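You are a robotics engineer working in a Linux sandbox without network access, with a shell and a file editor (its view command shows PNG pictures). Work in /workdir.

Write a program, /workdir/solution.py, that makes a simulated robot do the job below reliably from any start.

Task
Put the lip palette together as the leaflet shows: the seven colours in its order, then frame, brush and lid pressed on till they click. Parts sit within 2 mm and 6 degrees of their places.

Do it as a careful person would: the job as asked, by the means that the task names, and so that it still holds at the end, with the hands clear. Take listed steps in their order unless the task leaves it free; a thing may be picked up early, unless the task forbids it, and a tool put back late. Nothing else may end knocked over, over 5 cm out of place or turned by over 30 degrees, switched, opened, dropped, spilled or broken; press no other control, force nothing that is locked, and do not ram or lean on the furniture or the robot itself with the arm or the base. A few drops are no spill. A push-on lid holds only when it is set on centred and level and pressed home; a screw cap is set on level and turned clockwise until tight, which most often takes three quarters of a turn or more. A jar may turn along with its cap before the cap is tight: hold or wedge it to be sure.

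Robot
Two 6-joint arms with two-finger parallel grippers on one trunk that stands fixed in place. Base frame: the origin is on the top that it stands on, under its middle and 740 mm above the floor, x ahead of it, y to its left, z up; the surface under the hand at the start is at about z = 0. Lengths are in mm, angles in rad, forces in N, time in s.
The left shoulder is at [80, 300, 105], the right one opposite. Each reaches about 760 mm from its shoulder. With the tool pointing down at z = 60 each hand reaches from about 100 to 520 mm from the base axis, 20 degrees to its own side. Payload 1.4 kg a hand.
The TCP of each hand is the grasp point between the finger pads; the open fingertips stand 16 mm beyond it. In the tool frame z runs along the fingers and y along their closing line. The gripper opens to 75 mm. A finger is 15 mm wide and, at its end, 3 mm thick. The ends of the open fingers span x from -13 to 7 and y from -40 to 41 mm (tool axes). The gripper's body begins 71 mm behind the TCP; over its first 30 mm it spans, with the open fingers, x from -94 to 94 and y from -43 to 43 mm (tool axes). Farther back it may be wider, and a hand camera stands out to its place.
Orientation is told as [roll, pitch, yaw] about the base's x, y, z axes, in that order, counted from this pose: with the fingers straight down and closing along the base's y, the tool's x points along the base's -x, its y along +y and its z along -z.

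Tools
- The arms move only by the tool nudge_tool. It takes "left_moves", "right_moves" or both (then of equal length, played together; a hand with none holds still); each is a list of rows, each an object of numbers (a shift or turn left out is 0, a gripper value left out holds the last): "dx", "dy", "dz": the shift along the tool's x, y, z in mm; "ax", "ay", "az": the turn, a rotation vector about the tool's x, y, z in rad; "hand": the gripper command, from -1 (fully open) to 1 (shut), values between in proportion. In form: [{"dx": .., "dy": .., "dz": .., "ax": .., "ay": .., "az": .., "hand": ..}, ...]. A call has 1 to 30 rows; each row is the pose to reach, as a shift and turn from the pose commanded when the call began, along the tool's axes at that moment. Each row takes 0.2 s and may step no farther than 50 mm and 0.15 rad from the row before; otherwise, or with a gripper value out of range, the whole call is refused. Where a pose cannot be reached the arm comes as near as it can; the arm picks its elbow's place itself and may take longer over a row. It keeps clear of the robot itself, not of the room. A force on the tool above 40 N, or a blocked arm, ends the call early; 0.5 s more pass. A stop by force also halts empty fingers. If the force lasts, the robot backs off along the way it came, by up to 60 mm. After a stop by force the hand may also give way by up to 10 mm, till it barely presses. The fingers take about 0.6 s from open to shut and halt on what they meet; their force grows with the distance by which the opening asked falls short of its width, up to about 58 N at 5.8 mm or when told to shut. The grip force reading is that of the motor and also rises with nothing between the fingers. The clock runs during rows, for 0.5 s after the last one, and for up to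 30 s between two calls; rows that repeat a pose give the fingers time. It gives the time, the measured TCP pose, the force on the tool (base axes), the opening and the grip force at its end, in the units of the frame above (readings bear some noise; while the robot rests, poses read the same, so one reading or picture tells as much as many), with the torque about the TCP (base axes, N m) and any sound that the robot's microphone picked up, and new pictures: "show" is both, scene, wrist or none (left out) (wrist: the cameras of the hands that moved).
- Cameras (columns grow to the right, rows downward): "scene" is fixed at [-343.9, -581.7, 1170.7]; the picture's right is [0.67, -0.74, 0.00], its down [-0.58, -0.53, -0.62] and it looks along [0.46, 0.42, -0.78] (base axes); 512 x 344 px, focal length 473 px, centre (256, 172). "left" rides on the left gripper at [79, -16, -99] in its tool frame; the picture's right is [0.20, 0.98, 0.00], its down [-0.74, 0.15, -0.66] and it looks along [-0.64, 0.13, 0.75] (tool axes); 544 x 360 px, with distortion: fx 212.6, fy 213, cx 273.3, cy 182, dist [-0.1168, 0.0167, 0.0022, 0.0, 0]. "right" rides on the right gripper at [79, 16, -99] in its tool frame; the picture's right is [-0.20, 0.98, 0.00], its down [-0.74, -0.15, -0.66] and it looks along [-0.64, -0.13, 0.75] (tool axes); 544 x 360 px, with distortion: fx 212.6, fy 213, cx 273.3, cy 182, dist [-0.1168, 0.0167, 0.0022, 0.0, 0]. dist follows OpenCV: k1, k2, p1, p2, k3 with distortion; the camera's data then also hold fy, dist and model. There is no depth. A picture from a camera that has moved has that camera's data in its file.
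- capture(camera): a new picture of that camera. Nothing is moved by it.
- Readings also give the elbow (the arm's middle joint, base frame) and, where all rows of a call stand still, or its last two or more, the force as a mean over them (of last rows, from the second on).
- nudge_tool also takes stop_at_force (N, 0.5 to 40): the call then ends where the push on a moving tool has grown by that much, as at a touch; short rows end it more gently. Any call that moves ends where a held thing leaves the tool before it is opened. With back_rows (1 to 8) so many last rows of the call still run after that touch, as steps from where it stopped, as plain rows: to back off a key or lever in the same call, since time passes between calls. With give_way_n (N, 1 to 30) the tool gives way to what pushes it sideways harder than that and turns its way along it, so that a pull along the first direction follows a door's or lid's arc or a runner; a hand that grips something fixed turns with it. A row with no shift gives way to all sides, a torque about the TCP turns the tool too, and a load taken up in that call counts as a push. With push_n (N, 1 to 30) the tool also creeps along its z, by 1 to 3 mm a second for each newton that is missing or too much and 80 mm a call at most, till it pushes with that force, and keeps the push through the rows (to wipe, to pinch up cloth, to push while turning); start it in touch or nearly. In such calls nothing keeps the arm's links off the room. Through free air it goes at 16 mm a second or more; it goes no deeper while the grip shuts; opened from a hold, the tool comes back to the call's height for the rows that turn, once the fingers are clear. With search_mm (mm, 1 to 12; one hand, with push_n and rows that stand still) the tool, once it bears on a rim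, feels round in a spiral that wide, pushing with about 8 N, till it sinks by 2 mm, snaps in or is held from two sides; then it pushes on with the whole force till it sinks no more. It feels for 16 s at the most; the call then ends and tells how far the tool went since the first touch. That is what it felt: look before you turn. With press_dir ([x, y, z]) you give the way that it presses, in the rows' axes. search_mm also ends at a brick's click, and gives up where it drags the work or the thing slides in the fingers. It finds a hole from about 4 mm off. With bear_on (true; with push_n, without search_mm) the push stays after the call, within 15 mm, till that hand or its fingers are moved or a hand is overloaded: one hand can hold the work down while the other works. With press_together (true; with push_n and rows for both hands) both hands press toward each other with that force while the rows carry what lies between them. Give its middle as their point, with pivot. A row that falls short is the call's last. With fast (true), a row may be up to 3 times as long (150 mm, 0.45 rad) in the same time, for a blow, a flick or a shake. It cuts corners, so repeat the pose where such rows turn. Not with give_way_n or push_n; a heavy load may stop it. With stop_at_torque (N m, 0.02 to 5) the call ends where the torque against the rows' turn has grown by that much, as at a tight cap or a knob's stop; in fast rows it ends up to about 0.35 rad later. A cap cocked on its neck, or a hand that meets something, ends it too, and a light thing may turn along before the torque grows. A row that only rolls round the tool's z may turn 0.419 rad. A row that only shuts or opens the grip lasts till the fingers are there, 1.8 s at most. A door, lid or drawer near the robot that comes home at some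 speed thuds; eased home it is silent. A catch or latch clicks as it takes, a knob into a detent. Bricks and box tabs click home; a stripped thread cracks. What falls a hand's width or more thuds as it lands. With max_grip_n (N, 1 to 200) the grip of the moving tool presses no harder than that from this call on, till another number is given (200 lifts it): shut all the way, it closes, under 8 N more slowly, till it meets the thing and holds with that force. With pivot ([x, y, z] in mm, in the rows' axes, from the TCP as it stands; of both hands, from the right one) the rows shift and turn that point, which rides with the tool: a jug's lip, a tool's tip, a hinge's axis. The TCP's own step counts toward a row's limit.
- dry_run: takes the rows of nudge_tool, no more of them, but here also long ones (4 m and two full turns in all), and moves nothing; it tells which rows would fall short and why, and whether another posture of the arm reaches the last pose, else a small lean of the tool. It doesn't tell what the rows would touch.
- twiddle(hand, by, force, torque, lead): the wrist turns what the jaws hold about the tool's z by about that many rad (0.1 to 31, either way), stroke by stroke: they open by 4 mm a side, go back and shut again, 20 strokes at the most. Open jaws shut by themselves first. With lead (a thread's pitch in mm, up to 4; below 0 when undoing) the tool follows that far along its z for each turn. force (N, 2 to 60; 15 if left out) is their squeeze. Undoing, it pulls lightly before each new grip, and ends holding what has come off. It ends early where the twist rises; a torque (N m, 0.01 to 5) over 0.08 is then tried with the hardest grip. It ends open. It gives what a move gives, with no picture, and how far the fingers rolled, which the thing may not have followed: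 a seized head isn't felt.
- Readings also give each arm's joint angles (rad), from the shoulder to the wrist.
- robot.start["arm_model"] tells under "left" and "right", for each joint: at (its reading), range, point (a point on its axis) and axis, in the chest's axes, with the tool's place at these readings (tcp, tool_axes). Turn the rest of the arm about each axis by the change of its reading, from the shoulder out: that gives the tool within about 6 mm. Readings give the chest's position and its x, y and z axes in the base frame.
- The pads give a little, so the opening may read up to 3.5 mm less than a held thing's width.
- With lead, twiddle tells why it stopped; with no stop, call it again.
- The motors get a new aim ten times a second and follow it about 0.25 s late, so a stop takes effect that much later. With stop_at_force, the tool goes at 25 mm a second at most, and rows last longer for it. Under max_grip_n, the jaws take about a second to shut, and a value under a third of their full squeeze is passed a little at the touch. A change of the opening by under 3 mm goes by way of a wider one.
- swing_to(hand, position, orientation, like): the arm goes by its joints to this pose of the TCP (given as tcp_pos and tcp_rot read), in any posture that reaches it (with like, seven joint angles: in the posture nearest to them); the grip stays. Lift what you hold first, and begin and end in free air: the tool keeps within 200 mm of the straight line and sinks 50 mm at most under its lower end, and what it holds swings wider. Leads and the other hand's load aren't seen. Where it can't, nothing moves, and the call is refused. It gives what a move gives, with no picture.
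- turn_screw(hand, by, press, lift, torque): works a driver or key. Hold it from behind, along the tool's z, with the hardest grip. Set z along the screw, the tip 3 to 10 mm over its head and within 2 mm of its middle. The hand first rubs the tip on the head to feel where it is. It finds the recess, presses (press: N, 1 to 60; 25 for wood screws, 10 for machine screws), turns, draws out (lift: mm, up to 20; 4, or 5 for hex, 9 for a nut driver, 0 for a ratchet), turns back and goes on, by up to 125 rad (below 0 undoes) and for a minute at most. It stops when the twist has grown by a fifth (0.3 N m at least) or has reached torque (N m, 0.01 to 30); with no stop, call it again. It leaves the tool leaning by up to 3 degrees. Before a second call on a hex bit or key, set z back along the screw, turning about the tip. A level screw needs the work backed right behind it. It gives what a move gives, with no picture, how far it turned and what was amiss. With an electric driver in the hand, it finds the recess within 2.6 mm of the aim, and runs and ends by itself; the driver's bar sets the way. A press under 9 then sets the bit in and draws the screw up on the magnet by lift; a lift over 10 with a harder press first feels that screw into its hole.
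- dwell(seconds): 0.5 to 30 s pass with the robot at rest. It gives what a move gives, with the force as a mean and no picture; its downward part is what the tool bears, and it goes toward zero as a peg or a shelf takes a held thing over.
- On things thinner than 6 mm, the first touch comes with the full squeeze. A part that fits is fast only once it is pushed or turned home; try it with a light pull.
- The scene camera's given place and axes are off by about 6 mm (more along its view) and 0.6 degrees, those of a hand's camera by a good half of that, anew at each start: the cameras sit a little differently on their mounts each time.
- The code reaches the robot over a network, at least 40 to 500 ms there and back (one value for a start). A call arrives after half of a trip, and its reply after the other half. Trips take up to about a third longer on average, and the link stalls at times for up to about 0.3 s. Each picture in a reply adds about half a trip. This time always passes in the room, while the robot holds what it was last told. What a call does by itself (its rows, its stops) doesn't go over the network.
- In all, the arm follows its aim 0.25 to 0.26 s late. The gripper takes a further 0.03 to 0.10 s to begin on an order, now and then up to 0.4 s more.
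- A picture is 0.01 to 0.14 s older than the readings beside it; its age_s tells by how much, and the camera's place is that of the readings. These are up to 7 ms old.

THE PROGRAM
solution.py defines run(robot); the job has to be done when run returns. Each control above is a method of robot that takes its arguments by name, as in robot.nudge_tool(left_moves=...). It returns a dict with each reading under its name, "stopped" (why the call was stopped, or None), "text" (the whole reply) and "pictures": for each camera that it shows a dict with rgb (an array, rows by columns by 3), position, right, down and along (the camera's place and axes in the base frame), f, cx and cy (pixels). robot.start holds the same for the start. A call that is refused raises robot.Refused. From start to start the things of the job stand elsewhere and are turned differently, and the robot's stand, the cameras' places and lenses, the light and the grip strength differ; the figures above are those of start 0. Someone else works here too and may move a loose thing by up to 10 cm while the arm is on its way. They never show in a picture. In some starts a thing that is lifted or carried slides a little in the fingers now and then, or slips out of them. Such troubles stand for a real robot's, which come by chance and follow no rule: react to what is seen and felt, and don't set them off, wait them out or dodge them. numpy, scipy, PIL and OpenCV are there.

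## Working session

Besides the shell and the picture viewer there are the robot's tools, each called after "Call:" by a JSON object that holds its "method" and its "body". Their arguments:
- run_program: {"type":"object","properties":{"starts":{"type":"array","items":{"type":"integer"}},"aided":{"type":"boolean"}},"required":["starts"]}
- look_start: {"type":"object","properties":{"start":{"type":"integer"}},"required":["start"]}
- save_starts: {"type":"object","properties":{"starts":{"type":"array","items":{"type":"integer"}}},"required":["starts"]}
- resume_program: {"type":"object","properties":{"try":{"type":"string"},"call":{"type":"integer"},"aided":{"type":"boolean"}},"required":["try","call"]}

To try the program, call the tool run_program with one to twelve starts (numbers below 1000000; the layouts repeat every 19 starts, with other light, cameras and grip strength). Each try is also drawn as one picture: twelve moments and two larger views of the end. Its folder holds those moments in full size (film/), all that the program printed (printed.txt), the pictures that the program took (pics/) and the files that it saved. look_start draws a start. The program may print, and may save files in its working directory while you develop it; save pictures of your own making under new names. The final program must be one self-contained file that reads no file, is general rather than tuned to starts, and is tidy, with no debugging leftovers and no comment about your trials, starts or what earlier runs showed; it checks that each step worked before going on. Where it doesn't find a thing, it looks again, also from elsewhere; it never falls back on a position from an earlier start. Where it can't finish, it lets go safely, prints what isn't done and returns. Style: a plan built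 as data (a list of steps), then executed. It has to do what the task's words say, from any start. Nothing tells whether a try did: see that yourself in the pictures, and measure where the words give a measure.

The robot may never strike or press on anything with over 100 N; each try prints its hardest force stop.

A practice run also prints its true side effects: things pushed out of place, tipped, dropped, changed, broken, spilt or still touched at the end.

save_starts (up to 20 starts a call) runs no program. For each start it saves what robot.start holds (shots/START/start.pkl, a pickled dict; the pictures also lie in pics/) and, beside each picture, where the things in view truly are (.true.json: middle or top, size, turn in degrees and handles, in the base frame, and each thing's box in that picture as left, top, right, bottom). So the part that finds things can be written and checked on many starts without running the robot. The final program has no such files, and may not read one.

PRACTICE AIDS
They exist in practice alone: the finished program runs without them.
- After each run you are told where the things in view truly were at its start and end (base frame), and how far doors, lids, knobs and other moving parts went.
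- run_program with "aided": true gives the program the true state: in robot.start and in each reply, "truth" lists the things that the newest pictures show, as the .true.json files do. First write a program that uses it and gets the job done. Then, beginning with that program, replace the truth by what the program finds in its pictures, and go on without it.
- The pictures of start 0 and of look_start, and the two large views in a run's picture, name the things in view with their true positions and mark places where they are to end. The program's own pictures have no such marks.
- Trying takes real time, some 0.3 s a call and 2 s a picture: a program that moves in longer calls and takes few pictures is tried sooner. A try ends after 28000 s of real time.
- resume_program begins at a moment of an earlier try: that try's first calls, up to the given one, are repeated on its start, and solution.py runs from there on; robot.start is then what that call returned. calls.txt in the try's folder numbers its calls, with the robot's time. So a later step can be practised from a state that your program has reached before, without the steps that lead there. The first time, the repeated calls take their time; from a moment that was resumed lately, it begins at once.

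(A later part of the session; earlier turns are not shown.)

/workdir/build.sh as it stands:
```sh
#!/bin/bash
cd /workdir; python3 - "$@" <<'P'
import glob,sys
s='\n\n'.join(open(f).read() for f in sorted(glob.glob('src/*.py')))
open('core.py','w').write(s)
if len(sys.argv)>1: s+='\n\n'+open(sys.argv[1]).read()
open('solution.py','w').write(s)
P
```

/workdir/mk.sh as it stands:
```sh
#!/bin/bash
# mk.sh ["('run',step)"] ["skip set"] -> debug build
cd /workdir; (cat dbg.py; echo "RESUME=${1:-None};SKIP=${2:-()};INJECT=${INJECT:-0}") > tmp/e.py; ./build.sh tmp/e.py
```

Call:
{"method": "run_program", "body": {"starts": [27,28,33,36], "aided": true}}

```text
start 27: the program ran to its end; ended at 734 s after 179 calls; force stops 0; side effects: none; picture: runs/026_start27/film.png
truly, at the start (base frame, mm): palette case middle [173.0, -1.0, 5.0], turned -137.0 degrees; beige colour pan middle [331.0, -118.0, 7.0], turned 58.0 degrees; gold colour pan middle [432.0, 171.0, 12.0], turned -169.0 degrees; orange colour pan middle [320.0, 214.0, 12.0], turned 37.0 degrees; pink colour pan middle [369.0, -47.0, 7.0], turned -114.0 degrees; red colour pan middle [171.0, 141.0, 7.0], turned 24.0 degrees; purple colour pan middle [365.0, 389.0, 7.0], turned -88.0 degrees; brown colour pan middle [163.0, 206.0, 7.0], turned -112.0 degrees; palette frame middle [272.0, -288.0, 15.0], turned -89.0 degrees; lip brush middle [435.0, -285.0, 19.0], turned -89.0 degrees; clear palette lid middle [362.0, -286.0, 13.0], turned -89.0 degrees; refill tray middle [354.0, 252.0, 5.0], turned -88.0 degrees; cover tray middle [348.0, -286.0, 10.0], turned -89.0 degrees; palette leaflet middle [597.0, -29.0, 133.0], turned -89.0 degrees
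truly, at the end (base frame, mm): palette case middle [173.0, -1.0, 5.0], turned -137.0 degrees; beige colour pan middle [236.0, 50.0, 12.0], turned 43.0 degrees; gold colour pan middle [216.0, 31.0, 12.0], turned 43.0 degrees; orange colour pan middle [197.0, 13.0, 12.0], turned -137.0 degrees; pink colour pan middle [177.0, -6.0, 12.0], turned -137.0 degrees; red colour pan middle [157.0, -24.0, 12.0], turned -137.0 degrees; purple colour pan middle [138.0, -42.0, 12.0], turned 43.0 degrees; brown colour pan middle [118.0, -61.0, 12.0], turned -137.0 degrees; palette frame middle [173.0, -1.0, 15.0], turned -137.0 degrees; lip brush middle [161.0, 12.0, 24.0], turned -137.0 degrees; clear palette lid middle [173.0, -1.0, 24.0], turned -137.0 degrees; cover tray middle [348.0, -286.0, 10.0], turned -89.0 degrees; refill tray middle [354.0, 252.0, 5.0], turned -88.0 degrees
The palette is put together.

start 28: the program ran to its end; ended at 645 s after 178 calls; force stops 0; side effects: none; picture: runs/026_start28/film.png
truly, at the start (base frame, mm): palette case middle [177.0, 8.0, 5.0], turned -20.0 degrees; beige colour pan middle [150.0, 195.0, 7.0], turned 159.0 degrees; gold colour pan middle [273.0, 274.0, 12.0], turned -54.0 degrees; orange colour pan middle [385.0, 188.0, 12.0], turned -63.0 degrees; pink colour pan middle [372.0, 272.0, 12.0], turned -95.0 degrees; red colour pan middle [201.0, 361.0, 12.0], turned -136.0 degrees; purple colour pan middle [135.0, 460.0, 7.0], turned -76.0 degrees; brown colour pan middle [237.0, 129.0, 7.0], turned 147.0 degrees; palette frame middle [228.0, -218.0, 15.0], turned -96.0 degrees; lip brush middle [391.0, -234.0, 19.0], turned -96.0 degrees; clear palette lid middle [318.0, -227.0, 13.0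], turned -96.0 degrees; refill tray middle [295.0, 285.0, 5.0], turned -90.0 degrees; cover tray middle [304.0, -225.0, 10.0], turned -96.0 degrees; palette leaflet middle [560.0, -27.0, 133.0], turned -93.0 degrees
truly, at the end (base frame, mm): palette case middle [177.0, 8.0, 5.0], turned -20.0 degrees; beige colour pan middle [103.0, 41.0, 12.0], turned 160.0 degrees; gold colour pan middle [129.0, 32.0, 12.0], turned -20.0 degrees; orange colour pan middle [154.0, 23.0, 12.0], turned -20.0 degrees; pink colour pan middle [179.0, 14.0, 12.0], turned 160.0 degrees; red colour pan middle [205.0, 5.0, 12.0], turned 160.0 degrees; purple colour pan middle [230.0, -5.0, 12.0], turned 160.0 degrees; brown colour pan middle [255.0, -14.0, 12.0], turned 160.0 degrees; palette frame middle [177.0, 8.0, 15.0], turned -20.0 degrees; lip brush middle [171.0, -9.0, 24.0], turned 160.0 degrees; clear palette lid middle [177.0, 8.0, 24.0], turned 160.0 degrees; refill tray middle [295.0, 285.0, 5.0], turned -90.0 degrees; cover tray middle [304.0, -225.0, 10.0], turned -96.0 degrees
The palette is put together.

start 33: the program ran to its end; ended at 705 s after 166 calls; force stops 0; side effects: none; picture: runs/026_start33/film.png
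truly, at the start (base frame, mm): palette case middle [366.0, 33.0, 5.0], turned -14.0 degrees; beige colour pan middle [425.0, 378.0, 7.0], turned 114.0 degrees; gold colour pan middle [321.0, 218.0, 12.0], turned 94.0 degrees; orange colour pan middle [460.0, -115.0, 7.0], turned -168.0 degrees; pink colour pan middle [380.0, -59.0, 7.0], turned -61.0 degrees; red colour pan middle [231.0, 13.0, 7.0], turned 178.0 degrees; purple colour pan middle [179.0, 377.0, 7.0], turned 128.0 degrees; brown colour pan middle [227.0, -52.0, 7.0], turned -39.0 degrees; palette frame middle [277.0, -272.0, 15.0], turned -91.0 degrees; lip brush middle [440.0, -275.0, 19.0], turned -91.0 degrees; clear palette lid middle [367.0, -274.0, 13.0], turned -91.0 degrees; cover tray middle [353.0, -273.0, 10.0], turned -91.0 degrees; refill tray middle [345.0, 235.0, 5.0], turned -90.0 degrees; palette leaflet middle [592.0, -64.0, 133.0], turned -90.0 degrees
truly, at the end (base frame, mm): palette case middle [367.0, 33.0, 5.0], turned -14.0 degrees; beige colour pan middle [289.0, 59.0, 12.0], turned -14.0 degrees; gold colour pan middle [316.0, 52.0, 12.0], turned -15.0 degrees; orange colour pan middle [342.0, 46.0, 12.0], turned 166.0 degrees; pink colour pan middle [368.0, 39.0, 12.0], turned 166.0 degrees; red colour pan middle [395.0, 32.0, 12.0], turned 166.0 degrees; purple colour pan middle [421.0, 25.0, 12.0], turned -14.0 degrees; brown colour pan middle [447.0, 19.0, 12.0], turned -14.0 degrees; palette frame middle [367.0, 33.0, 15.0], turned -14.0 degrees; lip brush middle [362.0, 15.0, 24.0], turned 166.0 degrees; clear palette lid middle [367.0, 33.0, 24.0], turned 166.0 degrees; cover tray middle [353.0, -273.0, 10.0], turned -91.0 degrees; refill tray middle [345.0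, 235.0, 5.0], turned -90.0 degrees
lay: the brown has been moved
The palette is put together.

start 36: the program ran to its end; ended at 648 s after 157 calls; force stops 0; side effects: none; picture: runs/026_start36/film.png
truly, at the start (base frame, mm): palette case middle [321.0, 279.0, 5.0], turned -88.0 degrees; beige colour pan middle [185.0, 381.0, 7.0], turned 147.0 degrees; gold colour pan middle [159.0, 486.0, 7.0], turned -129.0 degrees; orange colour pan middle [441.0, 480.0, 12.0], turned -145.0 degrees; pink colour pan middle [210.0, 185.0, 7.0], turned -114.0 degrees; red colour pan middle [457.0, 267.0, 7.0], turned -122.0 degrees; purple colour pan middle [364.0, 614.0, 12.0], turned 86.0 degrees; brown colour pan middle [462.0, 200.0, 7.0], turned -132.0 degrees; palette frame middle [144.0, 15.0, 10.0], turned -64.0 degrees; lip brush middle [453.0, 32.0, 19.0], turned -90.0 degrees; clear palette lid middle [379.0, 32.0, 13.0], turned -90.0 degrees; refill tray middle [352.0, 527.0, 5.0], turned -87.0 degrees; cover tray middle [365.0, 32.0, 10.0], turned -90.0 degrees
truly, at the end (base frame, mm): palette case middle [320.0, 279.0, 5.0], turned -88.0 degrees; beige colour pan middle [323.0, 360.0, 12.0], turned -88.0 degrees; gold colour pan middle [324.0, 334.0, 12.0], turned 92.0 degrees; orange colour pan middle [325.0, 306.0, 12.0], turned 91.0 degrees; pink colour pan middle [326.0, 279.0, 12.0], turned 92.0 degrees; red colour pan middle [327.0, 252.0, 12.0], turned 92.0 degrees; purple colour pan middle [327.0, 225.0, 12.0], turned -88.0 degrees; brown colour pan middle [328.0, 198.0, 12.0], turned 92.0 degrees; palette frame middle [320.0, 279.0, 15.0], turned -88.0 degrees; lip brush middle [302.0, 279.0, 24.0], turned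 92.0 degrees; clear palette lid middle [320.0, 279.0, 24.0], turned 92.0 degrees; refill tray middle [352.0, 527.0, 5.0], turned -87.0 degrees
The palette is put together.
```

```bash
cd /workdir; cp -r src tmp/src_ctx6a; python3 sm.py 026 | cut -c1-330; INJECT=1 ./mk.sh
```

```text
026_start27 [0] [1] 
  [2@19] -0.9 -0.9 [3] lean0.12 -0.7 -0.7 [4] -0.6 -0.6 [5] -0.5 -0.5 [6] -1.0 -1.0 [7] slid@102(-0.6,-1.2,-0.1) 0.3 0.3 [8] -1.0 -1.0 
  [9@121] [10] snap@139/0 [11] snap@154/2 [12] snap@174/10 [13] 
    179 >> The palette is put together.
    end t1130
026_start28 [0] [1] 
  [2@19] lean0.12 0.1 0.1 [3] lean0.36 0.5 0.5 [4] lean0.12 0.1 0.1 [5] -0.9 -0.9 [6] lean0.12 -0.8 -0.8 [7] -0.2 -0.2 [8] -0.2 -0.2 
  [9@113] [10] lean0.12 snap@138/4 [11] snap@153/4 [12] snap@173/10 [13] 
    178 >> The palette is put together.
    end t1081
026_start33 [0] [1] 
  [2@21] -0.6 -0.6 [3] -0.4 -0.4 [4] lean0.36 -0.1 -0.1 [5] lean0.12 0.1 0.1 [6] lean0.12 3.6 3.5 0.9 0.2 [7] lean0.12 slid@95(0.4,1.,0.1) -0.2 -0.2 [8] lean0.24 ADOPT-brown@102 
    103 >> lay: the brown has been moved
    lean0.24 slid@111(-0.6,0.6,0.) 1.4 0.6 
  [9@117] [10] slid@126(0.4,-0.2,-0.1) snap@130/3 [11] lean0.12 snap@143/0 [12] lean0.12 snap@161/9 [13] 
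    166 >> The palette is put together.
    end t1127
026_start36 [0] [1] 
  [2@19] slid@30(0.7,-0.6,0.) -1.2 -1.2 [3] -0.5 -0.5 [4] -0.6 -0.6 [5] -0.6 -0.6 [6] -0.5 -0.5 [7] 0.1 0.1 [8] lean0.12 1.5 -0.7 
  [9@110] [10] slid@117(-0.2,0.3,-0.1) snap@123/2 [11] lean0.12 slid@132(-0.8,0.3,-0.) snap@136/1 [12] snap@153/9 [13] 
    157 >> The palette is put together.
    end t1083
```

Call:
{"method": "run_program", "body": {"starts": [38,40,41,43,44,48], "aided": true}}

```text
start 38: the program ran to its end; ended at 1052 s after 279 calls; force stops 0; side effects: none; picture: runs/027_start38/film.png
truly, at the start (base frame, mm): palette case middle [209.0, -54.0, 5.0], turned -76.0 degrees; beige colour pan middle [297.0, 76.0, 7.0], turned -106.0 degrees; gold colour pan middle [376.0, 403.0, 7.0], turned -178.0 degrees; orange colour pan middle [173.0, 171.0, 7.0], turned 100.0 degrees; pink colour pan middle [247.0, 303.0, 12.0], turned -124.0 degrees; red colour pan middle [371.0, 328.0, 12.0], turned 93.0 degrees; purple colour pan middle [427.0, 168.0, 12.0], turned 134.0 degrees; brown colour pan middle [343.0, 185.0, 12.0], turned -1.0 degrees; palette frame middle [275.0, -318.0, 15.0], turned -96.0 degrees; lip brush middle [438.0, -334.0, 19.0], turned -96.0 degrees; clear palette lid middle [364.0, -327.0, 13.0], turned -96.0 degrees; cover tray middle [351.0, -325.0, 10.0], turned -96.0 degrees; refill tray middle [345.0, 235.0, 5.0], turned -90.0 degrees; palette leaflet middle [595.0, 39.0, 133.0], turned -89.0 degrees
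truly, at the end (base frame, mm): palette case middle [209.0, -54.0, 5.0], turned -76.0 degrees; beige colour pan middle [194.0, 26.0, 12.0], turned -76.0 degrees; gold colour pan middle [201.0, 0.0, 12.0], turned -76.0 degrees; orange colour pan middle [208.0, -26.0, 12.0], turned 104.0 degrees; pink colour pan middle [214.0, -52.0, 12.0], turned 104.0 degrees; red colour pan middle [221.0, -79.0, 12.0], turned -76.0 degrees; purple colour pan middle [228.0, -105.0, 12.0], turned 104.0 degrees; brown colour pan middle [234.0, -131.0, 12.0], turned -76.0 degrees; palette frame middle [209.0, -54.0, 15.0], turned -76.0 degrees; lip brush middle [192.0, -58.0, 24.0], turned -76.0 degrees; clear palette lid middle [209.0, -54.0, 24.0], turned -76.0 degrees; cover tray middle [351.0, -325.0, 10.0], turned -96.0 degrees; refill tray middle [345.0, 235.0, 5.0], turned -90.0 degrees
lay: injected slip
lay: the fingers did not take the gold
lay: the gold has been moved
lay: the gold has been moved
lay: the gold has been moved
lay: injected slip
lay: injected slip
press_on: injected slip
press_on: injected slip
The palette is put together.

start 40: the program ran to its end; ended at 866 s after 224 calls; force stops 0; side effects: none; picture: runs/027_start40/film.png
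truly, at the start (base frame, mm): palette case middle [375.0, 38.0, 5.0], turned 1.0 degrees; beige colour pan middle [136.0, 100.0, 7.0], turned -33.0 degrees; gold colour pan middle [351.0, 335.0, 12.0], turned 162.0 degrees; orange colour pan middle [411.0, 255.0, 12.0], turned 38.0 degrees; pink colour pan middle [255.0, 308.0, 12.0], turned 78.0 degrees; red colour pan middle [308.0, 202.0, 12.0], turned -178.0 degrees; purple colour pan middle [354.0, -37.0, 7.0], turned -140.0 degrees; brown colour pan middle [231.0, -46.0, 7.0], turned -48.0 degrees; palette frame middle [222.0, -123.0, 10.0], turned 178.0 degrees; lip brush middle [411.0, -306.0, 19.0], turned -73.0 degrees; clear palette lid middle [341.0, -328.0, 13.0], turned -73.0 degrees; refill tray middle [344.0, 240.0, 5.0], turned -86.0 degrees; cover tray middle [328.0, -332.0, 10.0], turned -73.0 degrees; palette leaflet middle [609.0, -60.0, 133.0], turned -93.0 degrees
truly, at the end (base frame, mm): palette case middle [375.0, 38.0, 5.0], turned 1.0 degrees; beige colour pan middle [294.0, 42.0, 12.0], turned 1.0 degrees; gold colour pan middle [321.0, 42.0, 12.0], turned -179.0 degrees; orange colour pan middle [348.0, 43.0, 12.0], turned 1.0 degrees; pink colour pan middle [375.0, 44.0, 12.0], turned 1.0 degrees; red colour pan middle [401.0, 44.0, 12.0], turned -179.0 degrees; purple colour pan middle [429.0, 45.0, 12.0], turned -179.0 degrees; brown colour pan middle [456.0, 45.0, 12.0], turned 1.0 degrees; palette frame middle [375.0, 38.0, 15.0], turned 1.0 degrees; lip brush middle [389.0, -5.0, 4.0], turned -4.0 degrees; clear palette lid middle [341.0, -328.0, 13.0], turned -73.0 degrees; cover tray middle [328.0, -332.0, 10.0], turned -73.0 degrees; refill tray middle [344.0, 240.0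, 5.0], turned -86.0 degrees
lay: injected slip
lay: injected slip
lay: the fingers did not take the orange
lay: injected slip
press_on: injected slip
press_on: injected slip
press_on: no hand can take the brush
press_on: no hand can take the brush
press_on: no hand can take the brush
press_on: no hand can take the brush
press_on: no hand can take the brush
press_on: no hand can take the brush
press_on: no hand can take the brush
press_on: no hand can take the brush
Not done: ('press_on', 'brush')

start 41: the program ran to its end; ended at 1633 s after 474 calls; force stops 0; side effects: none; picture: runs/027_start41/film.png
truly, at the start (base frame, mm): palette case middle [315.0, 170.0, 5.0], turned -90.0 degrees; beige colour pan middle [380.0, 547.0, 12.0], turned 68.0 degrees; gold colour pan middle [249.0, 220.0, 7.0], turned -17.0 degrees; orange colour pan middle [462.0, 151.0, 7.0], turned 133.0 degrees; pink colour pan middle [331.0, 453.0, 12.0], turned 52.0 degrees; red colour pan middle [400.0, 255.0, 7.0], turned 46.0 degrees; purple colour pan middle [115.0, 447.0, 7.0], turned -149.0 degrees; brown colour pan middle [92.0, 527.0, 7.0], turned 77.0 degrees; palette frame middle [283.0, -83.0, 15.0], turned -90.0 degrees; lip brush middle [447.0, -82.0, 19.0], turned -90.0 degrees; clear palette lid middle [373.0, -82.0, 13.0], turned -90.0 degrees; refill tray middle [359.0, 447.0, 5.0], turned -95.0 degrees; cover tray middle [359.0, -82.0, 10.0], turned -90.0 degrees; palette leaflet middle [614.0, 126.0, 133.0], turned -91.0 degrees
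truly, at the end (base frame, mm): palette case middle [317.0, 164.0, 5.0], turned -89.0 degrees; beige colour pan middle [322.0, 246.0, 12.0], turned -89.0 degrees; gold colour pan middle [322.0, 219.0, 12.0], turned -89.0 degrees; orange colour pan middle [323.0, 192.0, 12.0], turned -89.0 degrees; pink colour pan middle [323.0, 164.0, 12.0], turned -90.0 degrees; red colour pan middle [324.0, 137.0, 12.0], turned -89.0 degrees; purple colour pan middle [324.0, 110.0, 12.0], turned 91.0 degrees; brown colour pan middle [324.0, 83.0, 12.0], turned -90.0 degrees; palette frame middle [317.0, 164.0, 15.0], turned -89.0 degrees; lip brush middle [299.0, 165.0, 24.0], turned -89.0 degrees; clear palette lid middle [317.0, 164.0, 24.0], turned -89.0 degrees; refill tray middle [359.0, 447.0, 5.0], turned -95.0 degrees
lay: injected slip
lay: injected slip
lay: injected slip
press_on: injected slip
press_on: injected slip
press_on: the lid does not click home
press_on: the lid does not click home
press_on: the lid does not click home
press_on: the lid does not click home
The palette is put together.

start 43: the program ran to its end; ended at 906 s after 222 calls; force stops 0; side effects: none; picture: runs/027_start43/film.png
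truly, at the start (base frame, mm): palette case middle [356.0, -8.0, 5.0], turned 63.0 degrees; beige colour pan middle [383.0, 170.0, 12.0], turned 152.0 degrees; gold colour pan middle [316.0, 297.0, 12.0], turned -79.0 degrees; orange colour pan middle [212.0, 320.0, 7.0], turned -130.0 degrees; pink colour pan middle [433.0, 172.0, 12.0], turned -70.0 degrees; red colour pan middle [417.0, 295.0, 12.0], turned 173.0 degrees; purple colour pan middle [459.0, 249.0, 12.0], turned 84.0 degrees; brown colour pan middle [175.0, 248.0, 7.0], turned 5.0 degrees; palette frame middle [286.0, -306.0, 15.0], turned -91.0 degrees; lip brush middle [450.0, -310.0, 19.0], turned -91.0 degrees; clear palette lid middle [376.0, -308.0, 13.0], turned -91.0 degrees; cover tray middle [362.0, -308.0, 10.0], turned -91.0 degrees; refill tray middle [358.0, 247.0, 5.0], turned -85.0 degrees; palette leaflet middle [603.0, -38.0, 133.0], turned -89.0 degrees
truly, at the end (base frame, mm): palette case middle [355.0, -8.0, 5.0], turned 63.0 degrees; beige colour pan middle [313.0, -77.0, 12.0], turned 62.0 degrees; gold colour pan middle [325.0, -53.0, 12.0], turned 63.0 degrees; orange colour pan middle [337.0, -29.0, 12.0], turned 63.0 degrees; pink colour pan middle [349.0, -5.0, 12.0], turned -117.0 degrees; red colour pan middle [362.0, 19.0, 12.0], turned -117.0 degrees; purple colour pan middle [374.0, 43.0, 12.0], turned 64.0 degrees; brown colour pan middle [389.0, 72.0, 14.0], turned 63.0 degrees; palette frame middle [411.0, -38.0, 10.0], turned 63.0 degrees; lip brush middle [450.0, -310.0, 19.0], turned -91.0 degrees; clear palette lid middle [376.0, -308.0, 13.0], turned -91.0 degrees; cover tray middle [362.0, -308.0, 10.0], turned -91.0 degrees; refill tray middle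 [358.0, 247.0, 5.0], turned -85.0 degrees
lay: injected slip
lay: injected slip
lay: the gold has been moved
lay: the gold has been moved
lay: injected slip
lay: the brown has been moved
lay: the fingers did not take the brown
press_on: injected slip
press_on: no hand can take the frame
press_on: no hand can take the frame
press_on: no hand can take the frame
press_on: no hand can take the frame
press_on: no hand can take the frame
press_on: no hand can take the frame
press_on: no hand can take the frame
press_on: no hand can take the frame
Not done: ('press_on', 'frame')

start 44: the program ran to its end; ended at 1001 s after 259 calls; force stops 0; side effects: none; picture: runs/027_start44/film.png
truly, at the start (base frame, mm): palette case middle [318.0, -115.0, 5.0], turned 96.0 degrees; beige colour pan middle [227.0, 327.0, 7.0], turned -9.0 degrees; gold colour pan middle [409.0, -28.0, 7.0], turned 83.0 degrees; orange colour pan middle [165.0, 94.0, 7.0], turned -79.0 degrees; pink colour pan middle [250.0, 161.0, 12.0], turned -108.0 degrees; red colour pan middle [424.0, 242.0, 12.0], turned -125.0 degrees; purple colour pan middle [443.0, 80.0, 12.0], turned -97.0 degrees; brown colour pan middle [366.0, 183.0, 12.0], turned -117.0 degrees; palette frame middle [193.0, -110.0, 10.0], turned 112.0 degrees; lip brush middle [431.0, -384.0, 19.0], turned -96.0 degrees; clear palette lid middle [358.0, -376.0, 13.0], turned -96.0 degrees; cover tray middle [344.0, -375.0, 10.0], turned -96.0 degrees; refill tray middle [348.0, 184.0, 5.0], turned -90.0 degrees; palette leaflet middle [613.0, -84.0, 133.0], turned -94.0 degrees
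truly, at the end (base frame, mm): palette case middle [318.0, -115.0, 5.0], turned 95.0 degrees; beige colour pan middle [319.0, -197.0, 12.0], turned -84.0 degrees; gold colour pan middle [316.0, -169.0, 12.0], turned 96.0 degrees; orange colour pan middle [314.0, -143.0, 12.0], turned -84.0 degrees; pink colour pan middle [311.0, -115.0, 12.0], turned -84.0 degrees; red colour pan middle [309.0, -89.0, 12.0], turned 96.0 degrees; purple colour pan middle [306.0, -62.0, 12.0], turned -84.0 degrees; brown colour pan middle [304.0, -35.0, 12.0], turned -84.0 degrees; palette frame middle [318.0, -115.0, 15.0], turned 95.0 degrees; lip brush middle [335.0, -114.0, 24.0], turned -84.0 degrees; clear palette lid middle [358.0, -376.0, 13.0], turned -96.0 degrees; cover tray middle [344.0, -375.0, 10.0], turned -96.0 degrees; refill tray middle [348.0, 184.0, 5.0], turned -90.0 degrees
lay: injected slip
lay: injected slip
lay: injected slip
lay: the brown pan does not go into its well
press_on: injected slip
press_on: injected slip
press_on: no hand can take the brush
press_on: no hand can take the brush
press_on: no hand can take the brush
press_on: no hand can take the brush
press_on: no hand can take the brush
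press_on: no hand can take the brush
press_on: no hand can take the brush
press_on: no hand can take the brush
Not done: ('press_on', 'brush')

start 48: the program ran to its end; ended at 667 s after 187 calls; force stops 0; side effects: none; picture: runs/027_start48/film.png
truly, at the start (base frame, mm): palette case middle [186.0, 22.0, 5.0], turned -90.0 degrees; beige colour pan middle [392.0, 346.0, 12.0], turned 39.0 degrees; gold colour pan middle [398.0, 29.0, 7.0], turned 13.0 degrees; orange colour pan middle [268.0, 448.0, 7.0], turned 36.0 degrees; pink colour pan middle [277.0, -26.0, 7.0], turned 127.0 degrees; red colour pan middle [256.0, 108.0, 7.0], turned -139.0 degrees; purple colour pan middle [307.0, 39.0, 7.0], turned 171.0 degrees; brown colour pan middle [341.0, 243.0, 12.0], turned 87.0 degrees; palette frame middle [221.0, -255.0, 15.0], turned -97.0 degrees; lip brush middle [383.0, -275.0, 19.0], turned -97.0 degrees; clear palette lid middle [310.0, -266.0, 13.0], turned -97.0 degrees; refill tray middle [295.0, 285.0, 5.0], turned -90.0 degrees; cover tray middle [296.0, -264.0, 10.0], turned -97.0 degrees; palette leaflet middle [565.0, 63.0, 133.0], turned -92.0 degrees
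truly, at the end (base frame, mm): palette case middle [186.0, 22.0, 5.0], turned -90.0 degrees; beige colour pan middle [191.0, 103.0, 12.0], turned -90.0 degrees; gold colour pan middle [191.0, 76.0, 12.0], turned -90.0 degrees; orange colour pan middle [192.0, 49.0, 12.0], turned -90.0 degrees; pink colour pan middle [192.0, 22.0, 12.0], turned 90.0 degrees; red colour pan middle [191.0, -5.0, 12.0], turned 91.0 degrees; purple colour pan middle [192.0, -32.0, 12.0], turned 91.0 degrees; palette frame middle [198.0, 19.0, 20.0], turned -90.0 degrees; lip brush middle [383.0, -275.0, 19.0], turned -97.0 degrees; clear palette lid middle [310.0, -266.0, 13.0], turned -97.0 degrees; refill tray middle [295.0, 285.0, 5.0], turned -90.0 degrees; cover tray middle [296.0, -264.0, 10.0], turned -97.0 degrees
lay: injected slip
lay: injected slip
lay: injected slip
press_on: injected slip
press_on: no hand can take the frame
press_on: no hand can take the frame
press_on: no hand can take the frame
press_on: no hand can take the frame
press_on: no hand can take the frame
press_on: no hand can take the frame
press_on: no hand can take the frame
press_on: no hand can take the frame
Not done: ('press_on', 'frame')
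```

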